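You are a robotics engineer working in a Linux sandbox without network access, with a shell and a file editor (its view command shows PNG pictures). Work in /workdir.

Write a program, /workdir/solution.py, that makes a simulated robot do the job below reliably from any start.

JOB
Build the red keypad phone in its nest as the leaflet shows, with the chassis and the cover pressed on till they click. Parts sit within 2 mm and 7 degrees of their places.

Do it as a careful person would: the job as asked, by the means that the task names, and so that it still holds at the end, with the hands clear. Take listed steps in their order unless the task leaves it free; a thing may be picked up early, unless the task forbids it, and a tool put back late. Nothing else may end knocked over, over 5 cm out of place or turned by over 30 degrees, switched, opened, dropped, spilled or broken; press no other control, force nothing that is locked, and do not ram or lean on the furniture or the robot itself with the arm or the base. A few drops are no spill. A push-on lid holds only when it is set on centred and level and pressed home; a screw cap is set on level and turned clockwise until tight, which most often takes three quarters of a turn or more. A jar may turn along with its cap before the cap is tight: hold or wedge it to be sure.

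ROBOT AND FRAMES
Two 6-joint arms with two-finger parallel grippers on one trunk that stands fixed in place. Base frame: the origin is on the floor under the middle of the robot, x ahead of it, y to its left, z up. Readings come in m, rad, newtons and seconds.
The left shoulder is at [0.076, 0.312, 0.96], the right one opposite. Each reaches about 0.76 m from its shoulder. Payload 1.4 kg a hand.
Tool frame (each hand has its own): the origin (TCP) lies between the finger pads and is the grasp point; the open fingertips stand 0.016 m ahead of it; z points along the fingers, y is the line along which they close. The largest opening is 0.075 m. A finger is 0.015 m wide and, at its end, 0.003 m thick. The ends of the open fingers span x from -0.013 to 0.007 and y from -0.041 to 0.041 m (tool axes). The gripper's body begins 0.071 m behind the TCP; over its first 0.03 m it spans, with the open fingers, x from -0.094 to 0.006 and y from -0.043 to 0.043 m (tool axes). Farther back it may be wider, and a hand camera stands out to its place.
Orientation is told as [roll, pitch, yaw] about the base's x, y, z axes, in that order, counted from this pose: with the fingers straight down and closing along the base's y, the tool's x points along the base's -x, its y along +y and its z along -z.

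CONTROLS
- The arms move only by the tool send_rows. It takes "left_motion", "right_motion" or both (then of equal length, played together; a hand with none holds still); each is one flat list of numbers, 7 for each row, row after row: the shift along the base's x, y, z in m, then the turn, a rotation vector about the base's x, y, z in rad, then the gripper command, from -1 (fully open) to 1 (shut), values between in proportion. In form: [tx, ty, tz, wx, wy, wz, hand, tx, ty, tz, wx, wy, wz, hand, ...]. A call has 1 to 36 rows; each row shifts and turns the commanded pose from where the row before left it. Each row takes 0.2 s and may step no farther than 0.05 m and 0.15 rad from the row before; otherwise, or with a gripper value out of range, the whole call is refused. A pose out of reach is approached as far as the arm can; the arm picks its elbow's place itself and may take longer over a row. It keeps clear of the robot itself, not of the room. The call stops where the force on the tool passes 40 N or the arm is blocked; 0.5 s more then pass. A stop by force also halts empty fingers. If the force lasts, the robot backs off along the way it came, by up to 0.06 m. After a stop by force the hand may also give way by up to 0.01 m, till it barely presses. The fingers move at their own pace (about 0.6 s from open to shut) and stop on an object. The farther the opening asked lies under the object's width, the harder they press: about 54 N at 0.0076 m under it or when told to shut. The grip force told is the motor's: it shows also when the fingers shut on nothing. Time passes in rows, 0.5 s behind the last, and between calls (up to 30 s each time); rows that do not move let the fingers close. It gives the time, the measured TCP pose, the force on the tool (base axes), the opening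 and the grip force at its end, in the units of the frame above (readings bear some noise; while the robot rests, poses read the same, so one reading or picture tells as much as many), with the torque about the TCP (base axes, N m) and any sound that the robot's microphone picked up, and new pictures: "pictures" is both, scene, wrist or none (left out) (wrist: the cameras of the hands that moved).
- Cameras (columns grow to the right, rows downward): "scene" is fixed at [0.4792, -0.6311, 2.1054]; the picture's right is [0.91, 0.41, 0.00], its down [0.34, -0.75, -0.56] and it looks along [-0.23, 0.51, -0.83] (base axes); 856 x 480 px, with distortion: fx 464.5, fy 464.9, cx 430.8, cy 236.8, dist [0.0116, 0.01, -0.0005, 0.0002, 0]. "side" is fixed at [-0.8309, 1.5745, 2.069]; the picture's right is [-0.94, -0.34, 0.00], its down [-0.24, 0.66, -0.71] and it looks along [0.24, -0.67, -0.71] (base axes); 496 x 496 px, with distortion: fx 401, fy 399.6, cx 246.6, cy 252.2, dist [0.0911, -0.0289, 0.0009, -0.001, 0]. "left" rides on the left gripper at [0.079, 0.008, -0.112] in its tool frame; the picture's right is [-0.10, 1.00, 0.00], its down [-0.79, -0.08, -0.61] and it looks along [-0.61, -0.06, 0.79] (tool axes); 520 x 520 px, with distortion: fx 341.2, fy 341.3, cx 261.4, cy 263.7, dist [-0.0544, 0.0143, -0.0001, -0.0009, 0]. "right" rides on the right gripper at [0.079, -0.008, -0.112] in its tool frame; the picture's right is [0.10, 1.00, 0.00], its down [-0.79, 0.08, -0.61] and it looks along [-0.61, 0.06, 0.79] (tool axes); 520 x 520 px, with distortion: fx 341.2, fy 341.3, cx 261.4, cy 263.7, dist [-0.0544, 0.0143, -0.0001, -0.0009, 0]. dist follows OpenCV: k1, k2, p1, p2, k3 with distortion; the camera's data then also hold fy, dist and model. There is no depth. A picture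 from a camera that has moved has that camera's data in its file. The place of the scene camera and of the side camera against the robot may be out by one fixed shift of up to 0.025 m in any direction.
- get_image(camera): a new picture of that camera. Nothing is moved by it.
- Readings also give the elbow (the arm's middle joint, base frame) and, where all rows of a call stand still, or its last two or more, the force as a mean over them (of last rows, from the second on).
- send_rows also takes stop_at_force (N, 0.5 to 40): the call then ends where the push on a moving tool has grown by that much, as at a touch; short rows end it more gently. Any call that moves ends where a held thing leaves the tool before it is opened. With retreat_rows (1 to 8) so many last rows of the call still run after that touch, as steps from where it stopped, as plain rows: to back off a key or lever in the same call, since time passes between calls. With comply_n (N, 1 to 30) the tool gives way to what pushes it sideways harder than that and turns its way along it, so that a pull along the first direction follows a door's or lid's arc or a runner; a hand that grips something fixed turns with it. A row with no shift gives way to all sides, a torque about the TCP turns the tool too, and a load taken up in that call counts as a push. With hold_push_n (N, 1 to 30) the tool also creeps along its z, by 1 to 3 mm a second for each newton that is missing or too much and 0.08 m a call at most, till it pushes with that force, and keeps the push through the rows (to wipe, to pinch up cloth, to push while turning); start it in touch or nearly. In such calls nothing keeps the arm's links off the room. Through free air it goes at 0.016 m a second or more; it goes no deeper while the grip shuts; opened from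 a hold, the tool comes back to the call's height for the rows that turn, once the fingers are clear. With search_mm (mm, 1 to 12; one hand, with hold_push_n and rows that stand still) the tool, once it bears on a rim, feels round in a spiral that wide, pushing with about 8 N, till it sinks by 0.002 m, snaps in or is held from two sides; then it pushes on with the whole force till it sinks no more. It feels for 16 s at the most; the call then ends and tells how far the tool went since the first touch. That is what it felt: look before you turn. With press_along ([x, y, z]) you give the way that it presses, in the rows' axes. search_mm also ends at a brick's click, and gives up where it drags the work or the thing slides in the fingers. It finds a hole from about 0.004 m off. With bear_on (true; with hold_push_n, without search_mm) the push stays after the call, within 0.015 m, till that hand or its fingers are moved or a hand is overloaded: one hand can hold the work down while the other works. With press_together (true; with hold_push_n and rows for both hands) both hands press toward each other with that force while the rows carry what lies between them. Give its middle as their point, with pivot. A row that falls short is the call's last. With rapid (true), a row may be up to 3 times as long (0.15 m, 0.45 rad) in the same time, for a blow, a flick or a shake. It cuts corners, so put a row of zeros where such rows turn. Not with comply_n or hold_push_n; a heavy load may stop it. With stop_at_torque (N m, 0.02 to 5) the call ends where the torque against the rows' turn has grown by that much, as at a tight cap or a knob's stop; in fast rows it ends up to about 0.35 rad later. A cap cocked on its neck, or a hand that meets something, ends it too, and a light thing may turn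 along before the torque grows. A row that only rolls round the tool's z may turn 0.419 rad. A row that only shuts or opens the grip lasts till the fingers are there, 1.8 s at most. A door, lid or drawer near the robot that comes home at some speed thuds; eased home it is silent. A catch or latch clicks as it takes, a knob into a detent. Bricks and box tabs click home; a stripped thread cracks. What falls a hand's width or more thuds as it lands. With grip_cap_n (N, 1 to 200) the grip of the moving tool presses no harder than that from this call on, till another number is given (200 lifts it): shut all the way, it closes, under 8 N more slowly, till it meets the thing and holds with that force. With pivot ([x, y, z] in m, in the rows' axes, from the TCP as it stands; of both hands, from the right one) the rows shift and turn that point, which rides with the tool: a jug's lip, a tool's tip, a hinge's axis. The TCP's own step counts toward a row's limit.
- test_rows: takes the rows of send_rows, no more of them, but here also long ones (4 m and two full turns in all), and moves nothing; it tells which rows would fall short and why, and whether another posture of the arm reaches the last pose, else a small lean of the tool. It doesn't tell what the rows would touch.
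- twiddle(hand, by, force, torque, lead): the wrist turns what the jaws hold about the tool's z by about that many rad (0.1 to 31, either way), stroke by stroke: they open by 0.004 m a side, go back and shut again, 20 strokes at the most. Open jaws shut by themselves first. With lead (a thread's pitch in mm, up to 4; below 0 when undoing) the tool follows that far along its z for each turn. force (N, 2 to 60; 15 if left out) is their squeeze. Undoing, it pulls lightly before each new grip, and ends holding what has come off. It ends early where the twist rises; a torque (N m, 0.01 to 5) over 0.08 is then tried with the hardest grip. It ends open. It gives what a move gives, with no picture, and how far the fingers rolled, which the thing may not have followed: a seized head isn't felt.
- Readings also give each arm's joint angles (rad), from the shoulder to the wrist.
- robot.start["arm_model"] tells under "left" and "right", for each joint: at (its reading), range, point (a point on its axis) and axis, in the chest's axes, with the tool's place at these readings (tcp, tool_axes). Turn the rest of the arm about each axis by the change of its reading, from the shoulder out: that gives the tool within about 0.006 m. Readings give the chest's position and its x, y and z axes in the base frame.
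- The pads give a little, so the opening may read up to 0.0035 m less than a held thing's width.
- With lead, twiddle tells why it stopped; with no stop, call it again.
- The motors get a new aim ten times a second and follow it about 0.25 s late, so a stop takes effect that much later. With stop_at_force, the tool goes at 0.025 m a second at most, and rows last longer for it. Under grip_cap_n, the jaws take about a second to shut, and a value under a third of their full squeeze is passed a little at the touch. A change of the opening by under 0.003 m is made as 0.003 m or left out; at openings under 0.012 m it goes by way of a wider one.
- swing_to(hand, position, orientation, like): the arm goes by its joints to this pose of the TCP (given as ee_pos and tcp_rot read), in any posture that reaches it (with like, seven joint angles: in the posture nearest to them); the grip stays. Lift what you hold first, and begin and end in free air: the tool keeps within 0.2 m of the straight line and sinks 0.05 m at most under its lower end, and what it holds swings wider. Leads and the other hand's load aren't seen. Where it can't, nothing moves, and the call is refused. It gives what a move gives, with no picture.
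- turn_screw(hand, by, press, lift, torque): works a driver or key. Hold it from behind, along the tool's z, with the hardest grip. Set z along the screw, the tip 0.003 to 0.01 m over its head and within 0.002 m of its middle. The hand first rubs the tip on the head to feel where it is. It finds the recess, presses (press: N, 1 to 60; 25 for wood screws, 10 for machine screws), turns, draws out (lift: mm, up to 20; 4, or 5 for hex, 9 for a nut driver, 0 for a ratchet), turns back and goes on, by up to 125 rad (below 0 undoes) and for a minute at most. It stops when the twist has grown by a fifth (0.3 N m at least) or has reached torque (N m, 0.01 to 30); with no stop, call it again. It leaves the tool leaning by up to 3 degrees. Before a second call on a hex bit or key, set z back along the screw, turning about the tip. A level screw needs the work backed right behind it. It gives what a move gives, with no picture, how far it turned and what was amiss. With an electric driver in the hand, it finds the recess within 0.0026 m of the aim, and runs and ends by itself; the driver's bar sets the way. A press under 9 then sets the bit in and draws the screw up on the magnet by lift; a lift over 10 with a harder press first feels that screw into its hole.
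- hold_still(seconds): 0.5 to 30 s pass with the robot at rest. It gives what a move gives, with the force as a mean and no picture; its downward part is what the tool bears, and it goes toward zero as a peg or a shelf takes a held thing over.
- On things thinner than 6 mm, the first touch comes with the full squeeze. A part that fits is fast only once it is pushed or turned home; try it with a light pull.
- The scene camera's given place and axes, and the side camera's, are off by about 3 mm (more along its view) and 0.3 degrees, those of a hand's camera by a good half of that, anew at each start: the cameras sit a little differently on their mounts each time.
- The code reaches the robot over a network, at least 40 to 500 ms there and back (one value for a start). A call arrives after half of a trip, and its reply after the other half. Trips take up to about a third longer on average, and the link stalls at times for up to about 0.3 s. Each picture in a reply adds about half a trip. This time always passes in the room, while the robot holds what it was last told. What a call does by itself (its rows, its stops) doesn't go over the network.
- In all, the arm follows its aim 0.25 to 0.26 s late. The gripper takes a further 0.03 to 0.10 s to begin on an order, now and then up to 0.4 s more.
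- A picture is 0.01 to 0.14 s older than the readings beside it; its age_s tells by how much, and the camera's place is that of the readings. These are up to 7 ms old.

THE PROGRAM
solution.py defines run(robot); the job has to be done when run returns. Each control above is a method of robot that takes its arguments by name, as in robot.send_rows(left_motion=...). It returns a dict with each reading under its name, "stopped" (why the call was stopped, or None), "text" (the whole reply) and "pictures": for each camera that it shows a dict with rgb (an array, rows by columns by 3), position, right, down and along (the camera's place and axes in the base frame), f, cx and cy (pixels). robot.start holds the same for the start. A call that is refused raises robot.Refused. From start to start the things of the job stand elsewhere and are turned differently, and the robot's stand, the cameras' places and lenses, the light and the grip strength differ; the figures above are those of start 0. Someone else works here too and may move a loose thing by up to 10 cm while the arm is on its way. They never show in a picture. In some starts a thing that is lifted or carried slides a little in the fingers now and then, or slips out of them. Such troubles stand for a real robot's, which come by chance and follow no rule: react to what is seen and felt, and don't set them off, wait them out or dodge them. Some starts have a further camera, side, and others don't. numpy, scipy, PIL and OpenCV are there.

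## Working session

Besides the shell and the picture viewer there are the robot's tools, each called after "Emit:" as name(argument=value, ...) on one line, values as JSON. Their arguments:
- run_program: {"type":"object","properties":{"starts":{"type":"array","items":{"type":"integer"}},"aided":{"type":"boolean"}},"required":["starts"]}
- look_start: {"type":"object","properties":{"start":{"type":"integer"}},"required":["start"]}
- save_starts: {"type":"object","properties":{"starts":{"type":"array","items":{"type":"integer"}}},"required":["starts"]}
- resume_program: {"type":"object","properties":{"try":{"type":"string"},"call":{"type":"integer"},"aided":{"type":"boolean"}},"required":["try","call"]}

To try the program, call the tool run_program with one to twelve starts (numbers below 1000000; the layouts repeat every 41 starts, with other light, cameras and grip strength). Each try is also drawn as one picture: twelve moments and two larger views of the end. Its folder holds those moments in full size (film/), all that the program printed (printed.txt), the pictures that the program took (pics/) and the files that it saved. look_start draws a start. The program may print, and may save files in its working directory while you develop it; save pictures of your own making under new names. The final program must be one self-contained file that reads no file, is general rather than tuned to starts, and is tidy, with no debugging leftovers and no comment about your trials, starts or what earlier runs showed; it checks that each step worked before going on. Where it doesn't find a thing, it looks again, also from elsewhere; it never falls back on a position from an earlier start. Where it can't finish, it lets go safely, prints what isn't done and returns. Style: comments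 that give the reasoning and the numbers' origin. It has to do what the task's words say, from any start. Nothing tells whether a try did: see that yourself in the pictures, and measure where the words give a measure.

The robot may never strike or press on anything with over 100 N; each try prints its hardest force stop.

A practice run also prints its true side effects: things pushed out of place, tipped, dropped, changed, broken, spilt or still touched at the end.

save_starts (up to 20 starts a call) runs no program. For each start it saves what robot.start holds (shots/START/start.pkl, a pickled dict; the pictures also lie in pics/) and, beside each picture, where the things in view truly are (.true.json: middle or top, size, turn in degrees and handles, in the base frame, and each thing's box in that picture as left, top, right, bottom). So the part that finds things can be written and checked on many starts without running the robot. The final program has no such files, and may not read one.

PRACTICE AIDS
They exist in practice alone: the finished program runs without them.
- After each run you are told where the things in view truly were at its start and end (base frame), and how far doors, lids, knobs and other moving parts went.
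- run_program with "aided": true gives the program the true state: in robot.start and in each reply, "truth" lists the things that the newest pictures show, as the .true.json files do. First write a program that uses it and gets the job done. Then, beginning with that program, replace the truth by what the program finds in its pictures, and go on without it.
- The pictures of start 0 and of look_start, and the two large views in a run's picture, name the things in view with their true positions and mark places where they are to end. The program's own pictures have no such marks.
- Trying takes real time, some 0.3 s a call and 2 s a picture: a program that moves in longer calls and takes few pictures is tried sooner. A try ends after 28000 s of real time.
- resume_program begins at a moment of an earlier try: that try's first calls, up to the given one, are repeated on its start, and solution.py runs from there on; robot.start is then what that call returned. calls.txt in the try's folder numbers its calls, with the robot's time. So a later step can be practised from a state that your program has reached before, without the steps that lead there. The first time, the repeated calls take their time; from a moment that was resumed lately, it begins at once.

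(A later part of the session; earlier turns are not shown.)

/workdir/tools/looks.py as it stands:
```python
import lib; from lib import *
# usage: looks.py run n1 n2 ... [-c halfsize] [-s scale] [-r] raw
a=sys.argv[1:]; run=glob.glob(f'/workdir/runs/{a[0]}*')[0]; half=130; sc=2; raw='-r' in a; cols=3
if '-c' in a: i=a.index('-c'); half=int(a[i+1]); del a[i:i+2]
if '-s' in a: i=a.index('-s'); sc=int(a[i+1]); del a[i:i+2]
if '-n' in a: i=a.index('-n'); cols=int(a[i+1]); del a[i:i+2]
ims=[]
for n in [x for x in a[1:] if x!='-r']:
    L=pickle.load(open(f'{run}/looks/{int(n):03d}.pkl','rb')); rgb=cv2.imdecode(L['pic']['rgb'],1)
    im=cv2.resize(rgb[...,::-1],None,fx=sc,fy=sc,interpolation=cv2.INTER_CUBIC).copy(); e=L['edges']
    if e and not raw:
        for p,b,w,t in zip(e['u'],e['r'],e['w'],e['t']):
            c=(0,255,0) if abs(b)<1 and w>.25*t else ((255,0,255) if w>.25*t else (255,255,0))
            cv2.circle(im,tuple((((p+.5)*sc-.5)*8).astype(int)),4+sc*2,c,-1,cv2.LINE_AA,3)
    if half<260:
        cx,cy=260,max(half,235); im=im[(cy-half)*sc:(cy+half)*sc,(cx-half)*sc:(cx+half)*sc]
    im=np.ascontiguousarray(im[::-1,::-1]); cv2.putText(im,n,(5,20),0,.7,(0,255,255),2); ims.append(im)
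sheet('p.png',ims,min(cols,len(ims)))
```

```bash
cd /workdir && ls -l --time-style=full-iso runs/017_start45 runs/017_start7 | cut -c25-110; cut -c1-210 runs/017_start45/log.txt
```

```text
    5440 1970-01-01 00:00:00.000000000 +0000 calls.txt
  831450 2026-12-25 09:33:01.284290880 +0000 check0.pkl
  831578 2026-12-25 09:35:22.028514571 +0000 check1.pkl
  831579 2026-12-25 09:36:31.260290880 +0000 check2.pkl
  831582 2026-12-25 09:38:14.688847419 +0000 check3.pkl
  831583 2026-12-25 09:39:20.788322398 +0000 check4.pkl
  831576 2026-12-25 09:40:36.062832339 +0000 check5.pkl
  831574 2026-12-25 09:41:51.698049154 +0000 check6.pkl
  832393 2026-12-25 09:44:06.226142214 +0000 check7.pkl
    4096 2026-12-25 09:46:10.184290880 +0000 film
 1196036 1970-01-01 00:00:00.000000000 +0000 film.png
   10429 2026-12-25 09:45:27.298880279 +0000 log.txt
    4096 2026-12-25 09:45:27.292290880 +0000 looks
   12288 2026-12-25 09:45:24.810891765 +0000 pics
     551 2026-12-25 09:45:27.298880279 +0000 printed.txt
 1003786 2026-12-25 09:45:24.820290880 +0000 replies.pkl
   65744 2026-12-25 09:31:46.964052512 +0000 solution.py
 3600543 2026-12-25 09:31:48.884290880 +0000 start.pkl



   16173 1970-01-01 00:00:00.000000000 +0000 calls.txt
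  831454 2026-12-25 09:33:02.182578452 +0000 check0.pkl
  831583 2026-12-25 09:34:51.720131927 +0000 check1.pkl
  832579 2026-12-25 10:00:33.624288392 +0000 check10.pkl
  832577 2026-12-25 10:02:12.314575070 +0000 check11.pkl
  832581 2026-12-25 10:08:27.859738005 +0000 check12.pkl
  831573 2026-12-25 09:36:14.685231779 +0000 check2.pkl
  831576 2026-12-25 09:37:11.022749313 +0000 check3.pkl
  831576 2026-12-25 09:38:42.544290880 +0000 check4.pkl
  831575 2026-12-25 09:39:48.621747296 +0000 check5.pkl
  831580 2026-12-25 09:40:49.276290880 +0000 check6.pkl
  832004 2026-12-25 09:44:36.103539473 +0000 check7.pkl
  832399 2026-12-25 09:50:17.374340833 +0000 check8.pkl
  832572 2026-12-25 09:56:22.504290880 +0000 check9.pkl
    4096 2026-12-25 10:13:45.448290880 +0000 film
 1408777 1970-01-01 00:00:00.000000000 +0000 film.png
   28084 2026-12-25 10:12:38.969876205 +0000 log.txt
   12288 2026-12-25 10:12:38.964290880 +0000 looks
   24576 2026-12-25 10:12:34.741171942 +0000 pics
     551 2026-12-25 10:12:38.972290880 +0000 printed.txt
 2812234 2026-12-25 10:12:34.752290880 +0000 replies.pkl
   65744 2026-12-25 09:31:50.148825064 +0000 solution.py
 3600537 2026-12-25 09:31:52.064290880 +0000 start.pkl
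[8|6|27] === step 0 face shell
[8|6|27] grip left y -0.00
[17|9|75] pick face shell 5 miss [-0.6 -0.5 -0.5] (0.97 437)
[19|10|79] in hand [-0.4 -0.2  1.1 -1.3 -0.3  0.3] (0.94 407) opening -0.70 15.60
[27|11|88] pick face shell 5 miss [ 2.7 -0.3 -0.9] (0.96 441)
[33|12|95] pick face shell 5 miss [-0.9 -0.2  0.9] (0.97 434)
[37|13|100] pick face shell 3 miss [-0.2  0.4 -0.2] (0.97 436)
[39|14|104] in hand [-0.1 -0.1  0.3  0.2 -0.2  0.1] (0.97 422) opening -0.70 17.60
[40|15|109] over  miss [ 2.4  1.5 18.1  0.4  0.1 -0.3] slid [ 0.0 -0.1  0.0  0.2  0.0 -0.0] F [ 0.4 -0.7  0.9] lag [-2.4  1.7 -2.8] (0.97 415)
[45|16|114] hover miss [-0.6 -1.3  3.3 -0.0  0.4 -0.2] slid [ 0.0 -0.1 -0.0  0.0 -0.1  0.0] F [-0.6  1.1 -0.3] lag [ 1.0 -1.6  2.0] (0.96 418)
[49|17|119] hover miss [ 1.4 -0.9  5.7 -0.1  0.3  0.0] slid [ 0.0 -0.1 -0.0  0.1 -0.0  0.0] F [ 0.0 -0.1  0.2] lag [-0.4  1.5 -0.8] (0.97 416)
[54|18|125] hover miss [ 0.2  0.7  4.0 -0.1 -0.0 -0.2] slid [ 0.0 -0.1 -0.0  0.1 -0.1  0.0] F [-3.1  2.8  0.3] lag [-0.7  2.2 -2.6] (0.97 419)
[55|19|127] down  miss [-0.4  0.1  0.0  0.1 -0.1 -0.1] slid [ 0.0 -0.1  0.0  0.1 -0.1  0.0] F [-0.9  2.2  1.8] lag [-1.2  2.0 -4.0] (0.84 365)
[58|20|131] left  miss [-0.4  0.1 -0.0  0.2 -0.1 -0.1] slid [-0.5  0.1 -0.0  0.1  0.1  0.1] F [-0.8  0.3 -0.1] lag [ 1.2 -1.0  4.6] (0.90 394)
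[58|20|131] === step 1 microphone
[58|20|131] grip left x 5.00
[65|23|145] pick microphone 4 miss [-0.7  0.8 -0.2] (0.99 84)
[67|24|149] in hand [ 0.5 -0.1  0.2 -0.0  0.2 -0.1] (0.78 28) opening -1.20 41.10
[68|25|154] over  miss [-1.0  1.0 22.4  0.9 -0.5 -0.2] slid [0.0 0.3 0.0 0.1 0.2 0.0] F [-0.3  0.6  0.2] lag [-0.8  0.8 -4.3] (0.76 23)
[73|26|160] hover miss [-0.6 -3.8  2.7  2.2  0.1 -0.2] slid [ 0.0 -1.6 -0.0  2.5 -0.0  0.0] F [ 1.0 -0.4 -0.9] lag [ 2.6 -0.4  4.0] (0.49 20)
[75|27|162] hover miss [ 0.1  1.9  4.4 -2.1  0.2 -0.1] slid [ 0.0  0.4  0.0 -0.1  0.1  0.0] F [-6.9  4.6 -0.3] lag [ 1.7  1.3 -0.7] (0.75 23)
[80|28|168] hover miss [-0.7  1.6  5.0  0.4 -0.3  0.2] slid [0.0 0.4 0.0 0.0 0.1 0.0] F [0.9 0.0 0.0] lag [ 0.8 -0.6  4.1] (0.73 22)
[81|29|170] down  miss [-0.1  1.2  2.2  0.3 -0.0 -0.1] slid [0.0 0.3 0.0 0.2 0.1 0.0] F [-1.6  1.6  1.0] lag [-1.6 -1.2 -3.9] (0.74 22)
[82|30|172] slide miss [ 0.2  0.4  0.4 -0.2  0.0  0.1] slid [0.0 0.3 0.0 0.0 0.1 0.0] F [-1.6  2.4  0.3] lag [-2.1 -0.6 -3.6] (0.89 24)
[85|31|176] left  miss [-0.4 -0.3  0.1 -0.4  0.1 -0.2] slid [-0.3 -1.2 -0.2 -0.3  0.1 -0.4] F [-0.4  1.0 -0.5] lag [ 1.2 -2.1  4.2] (0.75 59)
[85|31|176] === step 2 earpiece
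[85|31|176] grip left y -0.00
[92|34|193] pick earpiece 4 miss [-0.0 -0.2 -0.2] (0.98 94)
[94|35|197] in hand [ 0.4 -0.1 -1.0  0.3 -0.3 -0.3] (0.97 50) opening -0.90 16.20
[102|36|206] pick earpiece 5 miss [-0.0  0.9  0.7] (1.00 97)
[105|37|209] pick earpiece 2 miss [ 0.4 -0.4 -0.6] (0.97 92)
[111|38|216] pick earpiece 5 miss [ 0.5  0.8 -0.6] (1.00 96)
[113|39|220] in hand [ 0.3 -0.1  0.6 -0.4  0.1 -0.1] (0.95 47) opening -0.60 12.60
[114|40|224] over  miss [ 0.6  2.4 24.4 -0.1 -1.2 -0.2] slid [ 0.0 -0.0  0.0  0.2 -0.8 -0.2] F [0.1 0.1 0.6] lag [-0.4 -0.3 -3.8] (0.89 57)
[119|41|231] hover miss [ 1.1 -0.5  4.7  0.1 -1.3  0.2] slid [ 0.1 -0.0  0.0  0.2 -1.8  0.1] F [ 1.3 -1.8  0.1] lag [1.8 0.2 2.3] (0.96 50)
[123|42|235] hover miss [-0.4  1.1  3.7 -0.1  1.4 -0.0] slid [-0.1 -0.0  0.0  0.2 -0.5 -0.0] F [-1.8  1.0  0.2] lag [-0.3 -0.7 -2.0] (0.78 30)
[128|43|241] hover miss [-2.0 -1.5  2.1 -0.0  0.7 -0.1] slid [-0.1 -0.0  0.0  0.3 -0.2 -0.1] F [-1.7  0.8  0.7] lag [-0.9 -1.2  0.3] (0.86 38)
[129|44|242] down  miss [ 0.1 -0.2  1.1  0.1  0.1 -0.1] slid [-0.1 -0.0 -0.0  0.2 -0.2 -0.1] F [-0.9  0.8  1.4] lag [-0.6  0.2 -4.4] (0.89 42)
[130|45|244] slide miss [ 0.1 -0.1  1.0  0.3 -0.1 -0.2] slid [-0.1 -0.0  0.0  0.3 -0.3 -0.2] F [-1.3  1.0  2.4] lag [-0.2  0.1 -5.4] (0.95 48)
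[133|46|249] left  miss [-0.0 -0.1  0.7 -0.0 -1.1  0.0] slid [-0.6  0.1 -0.1 -0.2 -0.9  0.4] F [-0.2  0.3 -0.1] lag [0.3 0.3 3.2] (0.70 71)
[133|46|249] === step 3 keypad
[133|46|249] grip left y -0.00
[139|49|260] pick keypad 3 miss [ 1.5 -0.8 -0.6] (1.00 186)
[144|50|265] pick keypad 4 miss [ 0.3 -0.3  0.3] (0.99 185)
[146|51|269] in hand [ 0.6 -0.1 -0.0  0.2 -0.2  0.2] (0.99 151) opening -0.80 11.50
[147|52|274] over  miss [ 1.8  0.2 21.0  0.4  0.1 -0.2] slid [-0.1 -0.1  0.0  0.0  0.3 -0.1] F [-0.3  0.3  0.7] lag [-0.5  1.6 -4.3] (0.95 133)
[152|53|281] hover miss [ 0.2 -0.7  5.0  0.0 -0.5  0.0] slid [-0.0 -0.1  0.0  0.0 -0.1  0.0] F [-1.5  2.9  0.2] lag [ 1.4 -1.0  3.4] (0.99 149)
[153|54|284] down  miss [ 1.0  1.0  1.3  0.5 -0.4  0.0] slid [-0.0 -0.1  0.0  0.1 -0.0  0.0] F [-1.6  1.2 -0.1] lag [ 1.0  0.6 -2.4] (1.00 152)
[154|55|286] slide miss [ 0.8  0.6  0.1  0.2 -0.2 -0.0] slid [ 0.0 -0.1  0.0 -0.0 -0.1  0.0] F [-1.6  0.6  0.3] lag [-1.2  1.9 -2.7] (1.00 152)
[157|56|291] left  miss [-0.7 -0.2 -0.1  0.3  0.5  0.1] slid [-1.8 -1.2 -0.7  0.1  0.7  0.1] F [ 0.4 -0.4 -1.3] lag [ 0.9 -0.1  5.3] (1.00 172)
[157|56|291] === step 4 display
[157|56|291] grip left y -0.00
[165|59|306] pick display 5 miss [-0.1  0.8 -0.4] (0.99 142)
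[167|60|310] in hand [ 0.2 -0.1  0.6  0.5 -0.6 -0.2] (0.99 108) opening -0.70 15.40
[168|61|315] over  miss [-0.1  1.3 20.4  0.4 -0.2 -0.5] slid [-0.1 -0.1  0.0  0.1  0.1 -0.1] F [0.5 0.8 0.9] lag [-1.0 -0.1 -1.1] (0.91 97)
[171|62|319] hover miss [-0.1 -0.2  2.1  0.0 -0.2  0.2] slid [-0.0 -0.1  0.0  0.3 -0.4  0.1] F [-1.4  2.2  0.0] lag [-0.0 -1.0 -1.2] (0.99 108)
[172|63|322] down  miss [ 1.4  2.0  1.1  0.3 -0.2 -0.1] slid [-0.1 -0.1  0.0  0.1 -0.1  0.0] F [-1.4  0.7  0.0] lag [-0.4 -0.3 -2.5] (0.99 94)
[173|64|324] slide miss [ 1.3  1.7  0.5  0.2 -0.3 -0.0] slid [-0.1 -0.1  0.0  0.1 -0.2  0.1] F [ 1.5 -1.6  1.6] lag [-3.7  2.0 -4.1] (0.98 107)
[174|65|326] slide miss [ 1.2  1.6  0.4  0.3 -0.4 -0.0] slid [-0.1 -0.1  0.0  0.2 -0.2  0.1] F [-1.4  1.0  1.5] lag [-4.9  2.8 -4.9] (0.99 108)
[178|66|330] hover miss [ 0.4 -0.7  3.0 -0.1 -0.6 -0.0] slid [ 0.1 -0.1  0.0  0.2 -1.0  0.0] F [ 0.1 -0.6 -0.2] lag [ 0.9 -1.6  1.7] (0.93 78)
[179|67|332] down  miss [-0.2 -0.5  0.5  0.0  0.5  0.1] slid [-0.0 -0.1  0.0  0.2 -0.3  0.1] F [-1.9  2.3  0.7] lag [-0.0 -0.3 -3.8] (0.99 108)
[182|68|337] left  miss [-0.5 -0.2  1.0  1.2  0.3  0.4] slid [-1.1 -0.7 -0.3  1.0 -0.2  0.4] F [-0.9  1.0 -0.3] lag [ 0.8 -0.6  3.4] (0.92 123)
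[182|68|337] === step 5 main board
[182|68|337] grip left y -0.00
[187|71|348] pick main board 2 miss [0.1 0.5 0.5] (0.94 262)
[189|72|352] in hand [ 0.4 -0.2 -0.1 -0.0 -0.4  0.4] (0.96 232) opening -0.50 12.40
[190|73|356] over  miss [-0.5 -0.7 22.0  0.3 -0.2 -0.4] slid [-0.1 -0.1  0.0  0.1  0.1 -0.1] F [-0.1  0.1  0.3] lag [-0.4 -0.8 -3.7] (0.98 230)
[195|74|363] hover miss [ 0.1 -1.0  4.7 -0.1  0.1  0.1] slid [-0.1 -0.1  0.1  0.2  0.1 -0.0] F [-1.0 -0.5 -0.4] lag [ 3.2 -1.6  3.1] (0.96 228)
[200|75|369] hover miss [-0.5  0.1  4.2  0.1 -0.4 -0.0] slid [ 0.0 -0.1  0.0  0.2 -0.2 -0.0] F [ 0.2 -0.6 -0.7] lag [ 2.2 -1.6  4.2] (0.98 231)
[201|76|371] down  miss [ 0.3  1.3  2.5 -0.4  0.3  0.5] slid [-0.0 -0.1  0.0 -0.3 -0.0 -0.0] F [-0.4  0.7  0.6] lag [ 0.1 -0.3 -2.6] (0.98 219)
[202|77|373] slide miss [ 1.6  2.2  2.3  0.3 -0.4 -0.0] slid [ 0.0 -0.2  0.0 -0.4 -0.2 -0.1] F [ 1.2 -2.4  1.5] lag [-0.8  0.2 -0.2] (0.96 223)
[203|78|376] slide miss [-0.2 -0.1  0.6  0.1  0.3 -0.1] slid [-0.1 -0.1  0.1 -0.1 -0.1 -0.1] F [-0.8  0.4  0.4] lag [-2.2  1.8 -2.9] (0.96 162)
[206|79|380] left  miss [-0.2 -0.0 -0.3  0.0  0.2 -0.3] slid [-0.3 -0.3 -0.1 -0.1 -0.1 -0.1] F [ 1.5 -2.0  0.3] lag [-0.5 -0.6  2.9] (0.95 172)
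[206|79|380] === step 6 chassis
[206|79|380] grip left y -0.00
[210|82|393] pick chassis 1 miss [-0.1 -0.7 -0.1] (0.73 301)
[212|83|396] in hand [-0.0 -0.2 -0.0 -0.4 -0.2  0.2] (0.73 295) opening -0.50 22.00
[213|84|403] over  miss [ 1.8 -1.2 20.5  0.5 -0.0 -0.5] slid [-0.1 -0.1  0.0  0.3  0.1  0.1] F [ 0.8 -2.3 -0.7] lag [ 0.0  1.1 -2.2] (0.68 264)
[218|85|410] hover miss [-1.1  1.8  6.1  0.1 -0.2  0.0] slid [-0.1 -0.1  0.0  0.2 -0.0  0.1] F [-0.5  1.4  0.0] lag [-0.2 -1.4  0.1] (0.66 244)
[223|86|416] hover miss [-0.1 -0.5  4.3  0.4 -0.1 -0.0] slid [-0.1 -0.0 -0.0  0.5  0.0  0.1] F [ 0.6 -0.6 -1.0] lag [-0.1 -0.4  2.1] (0.64 238)
[224|87|419] down  miss [ 1.1  0.1  0.7 -0.2  0.2 -0.1] slid [-0.1 -0.1  0.0  0.2  0.2  0.1] F [-2.2  1.7  0.6] lag [ 1.0  0.2 -1.4] (0.65 247)
[227|88|425] left  miss [ 1.0  0.1  0.3 -0.2 -0.6 -0.3] slid [-0.4  0.1 -0.1 -0.1 -0.8 -0.1] F [-0.1  0.6 -0.5] lag [ 0.9 -1.3  5.1] (0.73 258)
[234|90|440] touch [-0.4  0.5 -0.7] [ 1.0  0.1  0.3 -0.2 -0.5 -0.3]
[235|91|446] press 10 [-0.4  1.2 -1.3] [ 0.9  0.6 -0.2 -0.3 -0.4 -0.4] F [-1.8 -0.1 10.7] (0.66 158)
[236|92|453] press 20 [-0.8  1.3 -1.5] [ 1.0  0.9 -0.3 -0.5 -0.2 -0.4] F [-3.4  0.0 20.7] (0.63 154)
[237|92|459]    reply: heard: snap
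[237|93|459] press 30 [-0.9  0.8 -2.6] [ 0.9  0.5 -1.1 -0.3 -0.2 -0.3] F [-7.1  3.6 30.1] (0.63 144)
[238|93|461]    reply: stops so far: 1, the hardest at 40 N / stopped in row 3 (left hand): the force on the tool passed its limit at 40 N (the readings are from after the stop); the commanded pose is now the m
[238|94|461] pressed [ 0.8 -0.0 -0.5  0.1 -0.5 -0.3] (0.67 194)
[238|94|461] === step 7 vibration motor
[238|94|461] grip right y -0.00
[239|94|468]    reply: stops so far: 1, the hardest at 40 N
[240|94|472]    reply: stops so far: 1, the hardest at 40 N
[241|95|475]    reply: stops so far: 1, the hardest at 40 N
[242|96|477]    reply: stops so far: 1, the hardest at 40 N
[243|96|478]    reply: stops so far: 1, the hardest at 40 N
[244|96|479]    reply: stops so far: 1, the hardest at 40 N
[245|96|480]    reply: stops so far: 1, the hardest at 40 N
[246|97|480] pick vibration motor 4 miss [-1.3  0.3  0.1] (0.94 80)
[247|97|482]    reply: stops so far: 1, the hardest at 40 N
[248|97|484]    reply: stops so far: 1, the hardest at 40 N
[248|98|484] in hand [ 0.4  0.0 -0.0  0.1 -0.0  0.3] (0.84 60) opening -1.00 16.80
[249|98|489]    reply: stops so far: 1, the hardest at 40 N
[249|99|489]    weak look nest (0.48 221)
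[249|99|489] over  miss [ 5.3  4.3 19.0 -0.3 -0.0  0.3] slid [ 0.0  0.0  0.0  0.1 -0.1  0.2] F [ 0.0 -0.1  1.0] lag [-1.4 -1.3 -3.7] (0.79 65)
[250|99|494]    reply: stops so far: 1, the hardest at 40 N
[251|99|496]    reply: stops so far: 1, the hardest at 40 N
[252|99|497]    reply: stops so far: 1, the hardest at 40 N
[253|99|498]    reply: stops so far: 1, the hardest at 40 N
[254|100|498]    weak look nest None
```

```bash
cd /workdir && grep -v "hover\| pick \|over " runs/017_start7/log.txt | sed 's/ F \[.*\] lag \[[^]]*\]//; s/slid \[[^]]*\]//' | cut -c1-170 | head -120
```

```text
[7|6|27] === step 0 face shell
[7|6|27] grip left y -0.00
[18|10|81] in hand [-0.4 -0.1  0.1 -0.4  0.0  0.3] (0.98 436) opening -0.80 17.00
[33|15|106] down  miss [-0.2  0.4  0.1 -0.1 -0.2  0.0]  (0.85 382)
[36|16|112] left  miss [-0.4  0.4  0.3  0.2  0.1 -0.0]  (0.93 411)
[36|16|112] === step 1 microphone
[36|16|112] grip left y 5.00
[54|22|144] in hand [-0.6 -0.1  0.3 -0.2 -0.1  0.4] (0.95 57) opening -0.70 15.70
[66|26|164] down  miss [ 1.5  0.5  0.2  0.5 -1.0 -0.1]  (0.70 37)
[67|27|167] slide miss [ 0.3  0.8  0.1 -0.2  1.1  0.4]  (0.60 30)
[70|28|172] left  miss [-0.1 -0.2 -0.3  0.4  1.2 -0.1]  (0.94 84)
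[70|28|172] === step 2 earpiece
[70|28|172] grip left y -0.00
[80|32|194] in hand [ 1.6 -0.0 -0.1  0.3 -0.1  0.1] (0.99 49) opening -0.60 10.10
[87|35|208] down  miss [ 0.9  0.7  0.3  0.3 -0.2 -0.1]  (0.84 35)
[90|36|214] left  miss [-0.3  0.3  0.2  0.4 -0.9 -0.6]  (0.83 83)
[90|36|214] === step 3 keypad
[90|36|214] grip left y 5.00
[100|40|233] in hand [ 0.5 -0.1 -0.9 -0.6 -0.2  0.2] (1.00 157) opening -0.60 9.10
[113|43|254] in hand [-0.2 -0.0  0.0  0.1  0.2  0.1] (1.00 155) opening -0.60 9.60
[121|47|272] down  miss [-0.6  0.4  0.3  0.2  0.3 -0.0]  (0.99 152)
[124|48|277] left  miss [ 0.2  0.3 -0.5  0.3  0.1 -0.0]  (1.00 178)
[124|48|277] === step 4 display
[124|48|277] grip left y -0.00
[134|53|298] in hand [ 0.7  0.0 -0.8 -0.3 -0.5 -0.1] (0.97 107) opening -0.60 10.60
[141|56|313] down  miss [ 1.2  1.9  2.1  0.5 -0.3  0.0]  (0.99 98)
[142|57|315] slide miss [-0.4 -0.7  0.3 -0.3 -0.5 -0.0]  (0.98 103)
[145|58|321] left  miss [-1.0 -0.4  0.4 -0.4  1.8  0.9]  (0.93 125)
[145|58|321] === step 5 main board
[145|58|321] grip left y -0.00
[155|62|341] in hand [ 0.2 -0.1  0.2  0.1 -0.2 -0.1] (0.97 243) opening -0.60 11.70
[162|65|356] down  miss [-0.2 -0.9 -0.8  0.2  0.1  0.1]  (0.95 135)
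[165|66|362] left  miss [-0.5 -0.8 -0.9  0.3 -0.5  0.2]  (0.94 141)
[165|66|362] === step 6 chassis
[165|66|362] grip left y -0.00
[184|72|394] in hand [ 1.2 -0.1  0.3  0.5 -0.3  0.3] (0.76 324) opening -0.50 25.10
[201|77|425] down  miss [ 0.7  1.1  2.5  0.3 -0.2  0.0]  (0.69 274)
[202|78|428] slide miss [ 0.8  1.3  2.4  0.1  0.0 -0.0]  (0.71 281)
[203|79|431] slide miss [ 0.9  1.2  2.1  0.2 -0.1  0.0]  (0.68 271)
[215|83|450] down  miss [ 0.7  0.2  1.5  0.4 -0.2 -0.0]  (0.69 271)
[218|84|456] left  miss [-0.2 -1.0  0.8 -0.1 -0.4 -0.5]  (0.71 251)
[224|86|470] touch [-0.1  0.5 -1.7] [-0.2 -1.1  0.8 -0.1 -0.4 -0.5]
[225|87|477] press 10 [-0.1  1.9 -2.2] [ 0.0  0.1 -0.3 -0.5 -0.5 -0.6] F [-0.9  0.2 11.0] (0.76 178)
[226|88|484] press 20 [-0.4  2.1 -2.6] [ 0.3  0.5 -0.8 -0.7 -0.6 -0.5] F [-5.4  3.2 20.5] (0.80 192)
[227|88|490]    reply: heard: snap
[227|89|490] press 30 [-1.1  1.6 -3.7] [ 0.4  0.2 -1.5 -0.7 -0.6 -0.4] F [-7.5  2.8 30.2] (0.70 156)
[228|90|494] pressed [ 0.7 -0.5 -1.0 -0.4 -0.6 -0.2] (0.73 223)
[228|90|494] === step 7 vibration motor
[228|90|494] grip right y 30.00
[249|96|534] in hand [-1.3 -0.5 -1.2 -0.0 -0.4 -0.5] (0.42 41) opening -0.80 11.60
[271|100|566] in hand [ 0.3 -2.4 -6.9 -0.6  0.0 -0.2] (0.66 84) opening -16.10 19.30
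[285|103|586] in hand [ 0.3  0.0 -0.8 -0.1 -0.1 -0.1] (0.52 54) opening -0.90 11.20
[298|108|615] down  miss [-0.3  0.2  2.5  0.1  0.2 -0.0]  (0.33 23)
[299|109|618] slide miss [-0.1  0.3  2.4  0.0  0.2 -0.2]  (0.32 22)
[300|110|621] slide miss [0.6 0.4 2.4 0.2 1.2 0.0]  (0.66 58)
[305|112|630] down  miss [1.7 0.4 2.2 0.2 0.5 0.3]  (0.67 34)
[306|113|633] slide miss [-0.2  0.5  1.5  0.4 -1.4 -0.1]  (0.45 35)
[307|114|636] slide miss [-1.2  0.5  1.4 -0.2 -1.2 -0.5]  (0.54 44)
[323|118|662] down  miss [-1.0  0.4  3.0  0.4  0.3 -0.2]  (0.58 65)
[324|119|666] slide miss [-1.0  0.5  3.0  0.0  0.1 -0.0]  (0.58 65)
[325|120|669] slide miss [-1.1  0.6  3.0  0.2  0.1  0.1]  (0.60 67)
[330|122|678] down  miss [-3.1  0.1  2.8  0.5 -2.3  0.4]  (0.48 48)
[344|126|705] down  miss [-2.6  3.0  2.9  0.5 -2.2 -0.2]  (0.41 37)
[347|127|711] left  miss [-0.5  2.4  1.3  1.2 -1.6 -0.0]  (0.74 69)
[347|127|711] === step 8 torch lamp
[347|127|711] grip right x 20.00
[360|132|738] in hand [-0.1  1.9  1.6 -0.1  0.2 -0.2] (0.69 33) opening -1.00 26.30
[380|136|766] in hand [ 0.0  1.1  1.2  0.2 -0.0  0.4] (0.69 37) opening -1.00 20.40
[396|139|789] in hand [-0.0  1.3  1.3  0.2  0.1  0.1] (0.68 36) opening -0.90 17.90
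[408|142|807] in hand [ 0.0  3.1  0.7  0.1  0.1 -0.2] (0.68 34) opening -0.90 19.60
[415|145|826] down  miss [-1.6  0.6  2.1 -0.0  0.5  0.2]  (0.59 21)
[416|146|828] slide miss [-0.7  0.8  1.7  0.7  0.3  0.1]  (0.63 17)
[417|147|832] slide miss [-0.8  0.8  1.7  0.2  0.2  0.1]  (0.65 17)
[423|149|843] down  miss [-0.1  0.8  1.3  0.9  0.4 -0.1]  (0.65 17)
[424|150|846] slide miss [-0.2  0.7  1.4  0.5 -0.1 -0.0]  (0.65 17)
[425|151|849] slide miss [-0.3  0.6  1.5  0.2  0.1 -0.0]  (0.65 17)
[431|153|860] down  miss [ 0.3 -0.8  1.5 -0.4  0.2 -0.1]  (0.61 21)
[432|154|864] slide miss [ 0.3 -0.7  1.4  0.1 -0.3  0.1]  (0.61 21)
[433|155|867] slide miss [ 0.3 -0.8  1.4  0.1 -0.2  0.1]  (0.57 21)
[439|157|878] down  miss [-0.4  1.2  1.5  0.6  0.1 -0.0]  (0.61 18)
[440|158|881] slide miss [-0.4  1.2  1.5  0.5  0.2 -0.1]  (0.65 17)
[441|159|884] slide miss [-0.4  1.2  1.4  0.2  0.0 -0.1]  (0.65 17)
[457|163|913] down  miss [-0.8 -0.1  0.9  0.1  0.1  0.0]  (0.61 21)
[460|164|919] left  miss [ 0.2 -0.7  0.9  0.0  1.4  0.1]  (0.87 52)
[460|164|919] === step 9 camera
[460|164|919] grip right x 25.00
[474|169|944] in hand [ 0.4  2.7  0.6 -0.1 -0.1  0.5] (0.97 62) opening -0.50 11.90
[486|173|968] down  miss [ 0.2  0.2  1.1 -0.6 -0.7  0.3]  (0.58 37)
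[487|174|970] slide miss [0.1 0.1 1.3 0.4 0.3 0.2]  (0.60 40)
[488|175|973] slide miss [-0.1  0.1  1.3 -0.0 -0.1 -0.1]  (0.58 38)
[494|177|984] down  miss [ 0.6 -0.8  1.6 -0.3  0.1 -0.0]  (0.56 35)
[495|178|987] slide miss [ 0.5 -1.1  1.7 -0.4  0.0  0.2]  (0.60 39)
[496|179|990] slide miss [ 0.5 -1.1  1.8  0.0 -0.3  0.3]  (0.57 36)
[502|181|1000] down  miss [-0.4 -0.6  1.8 -0.0  0.4 -0.1]  (0.62 41)
[503|182|1003] slide miss [-0.3 -0.7  1.8 -0.4 -0.3  0.3]  (0.57 36)
[504|183|1006] slide miss [-0.3 -0.6  1.8 -0.0  0.3 -0.1]  (0.55 35)
[515|186|1025] down  miss [-0.5  0.6  1.9  0.4  0.0  0.1]  (0.59 39)
[516|187|1028] slide miss [-0.5  0.6  1.8  0.0 -0.0 -0.1]  (0.62 43)
[517|188|1032] slide miss [-0.5  0.6  1.8  0.1  0.1 -0.2]  (0.64 45)
[528|191|1050] down  miss [-0.8 -0.9  1.7 -1.0 -0.4  0.8]  (0.58 37)
[529|192|1053] slide miss [-0.4  0.1  1.7 -0.0  0.3 -0.0]  (0.60 41)
[530|193|1056] slide miss [-0.4  0.2  1.6  0.1  0.1 -0.2]  (0.58 38)
[533|194|1062] left  miss [1.6 0.5 1.7 0.1 1.0 0.3]  (0.28 10)
[533|194|1062] === step 10 aerial
[533|194|1062] grip right y -0.00
[556|200|1104] in hand [-0.5  0.3  1.6  0.4 -0.1  0.5] (0.62 42) opening -0.50 9.80
[570|204|1123] in hand [ 0.5 -0.1 -0.7  0.4 -0.0  2.0] (0.62 42) opening -0.50 10.60
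[577|207|1139] down  miss [-0.3 -0.1  0.8 -0.2 -0.0 -0.1]  (0.56 37)
[580|208|1145] left  miss [-0.2  0.4  0.5 -0.1  0.6 -0.1]  (0.94 70)
[580|208|1145] === step 11 loudspeaker
[580|208|1145] grip right y 10.00
[591|212|1167] in hand [-1.2 -0.2  0.9  0.0 -0.4 -0.2] (0.53 66) opening -0.30 13.70
[597|214|1182]    weak look nest (0.56 332)
[598|215|1188]    weak look nest (0.54 328)
[598|215|1188] down  miss [ 0.2  0.3  1.3 -0.0  0.8 -0.4]  (0.54 61)
[599|216|1193]    weak look nest (0.53 321)
[599|216|1193] slide miss [ 0.7  0.2  1.9  0.0  0.3 -0.0]  (0.49 55)
[600|217|1198]    weak look nest (0.54 333)
[600|217|1198] slide miss [ 0.8  0.5  2.0 -0.1 -0.4 -0.2]  (0.52 57)
[605|218|1208]    weak look nest (0.52 330)
```

```bash
cd /workdir && export OMP_NUM_THREADS=1 OPENBLAS_NUM_THREADS=1 && python tools/looks.py 017_start7 84 89 90 95 96 108 131 132 163 -c 130 -s 2 -n 3; tail -22 runs/017_start7/log.txt | cut -c1-170
```

```text
[639|234|1316] grip right x 15.00
[647|237|1334] pick test card 4 miss [-0.8 -0.7 -0.7] (0.94 142)
[653|238|1342] pick test card 5 miss [-1.5 -0.5  2.6] (0.92 140)
[659|239|1350] pick test card 5 miss [ 1.2  0.5 -1.3] (0.92 139)
[661|240|1354] in hand [-0.3  2.2  0.9  0.0  0.3 -0.5] (0.35 23) opening -1.70 6.30
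[669|241|1364] pick test card 5 miss [-2.4  1.0  1.8] (0.89 136)
[673|242|1370] pick test card 3 miss [0.4 0.8 0.2] (0.93 141)
[675|243|1374] in hand [ 0.6  2.5 -0.4 -0.1  0.2  0.8] (0.30 19) opening -2.40 5.50
[681|244|1382] pick test card 3 miss [-1.4 -1.0 -0.3] (0.94 143)
[683|245|1386] in hand [1.7 0.8 0.5 0.3 0.0 0.1] (0.33 19) opening -3.50 19.00
[689|246|1394] pick test card 3 miss [-1.5  1.1 -0.4] (0.96 147)
[691|247|1398] in hand [ 0.3 -1.1  1.3  1.1  0.5 -1.0] (0.99 92) opening -0.50 5.20
[694|248|1406] over  miss [ 2.1 -2.0 19.8  1.3  0.8 -0.0] slid [-0.1 -0.7 -0.0  1.4 -0.0  0.0] F [ 1.6  0.9 -0.2] lag [-0.0  0.1  0.1] (0.38 59)
[699|249|1418] hover miss [-0.3  2.9  4.5  2.4  0.4 -0.1] slid [ 0.3  1.6  0.0  3.4  0.1 -0.1] F [-0.2 -0.3  1.2] lag [-3.6 -2.5 -5.5] (0.70 74)
[704|250|1427] hover miss [-0.3  3.2  4.4  1.3 -0.5  0.6] slid [ 0.0  3.9  0.1  4.6 -0.3  0.4] F [-0.6 -2.0  0.9] lag [-7.1 -2.9 -8.8] (0.38 50)
[709|251|1435] hover miss [-0.5 -1.7  4.0 -1.1  0.4  0.6] slid [ 0.3  1.6  0.0  3.2 -0.0  0.9] F [2.7 1.8 2.3] lag [-10.0  -6.2  -9.7] (0.46 46)
[710|252|1439] down  miss [-0.5 -3.3  4.1 -3.2  0.2  0.7] slid [ 0.3  0.0 -0.0  0.4  0.0  1.3] F [-0.7 -1.6  4.9] lag [ -8.8  -5.4 -13.9] (0.60 48)
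[715|253|1447] hover miss [-0.6 -4.3  4.4  0.8 -0.2 -0.6] slid [ 0.4 -0.6 -0.1  1.5 -0.0  0.5] F [0.5 1.6 6.2] lag [ -1.1  -6.9 -20.3] (0.82 89)
[720|254|1455] hover miss [-0.6 -3.8  4.5 -2.0  0.2  0.7] slid [ 0.4 -1.0 -0.1 -0.0 -0.0  1.0] F [-4.3 -2.1  6.4] lag [ 12.8  -7.4 -22.0] (0.61 46)
[725|255|1463] hover miss [-0.6 -4.4  4.5  0.5 -0.1  0.0] slid [ 0.5 -1.8 -0.1  1.1 -0.2  0.7] F [-5.1  0.7  9.3] lag [ 23.5 -10.8 -23.8] (0.78 85)
[726|256|1467] down  miss [-0.7 -3.5  4.6 -2.6  0.7  1.8] slid [ 0.5 -3.4 -0.2 -1.3  0.3  2.4] F [-7.0 -0.7 11.1] lag [ 24.4 -12.0 -30.5] (0.51 38)
[731|257|1476]    weak look nest None
```

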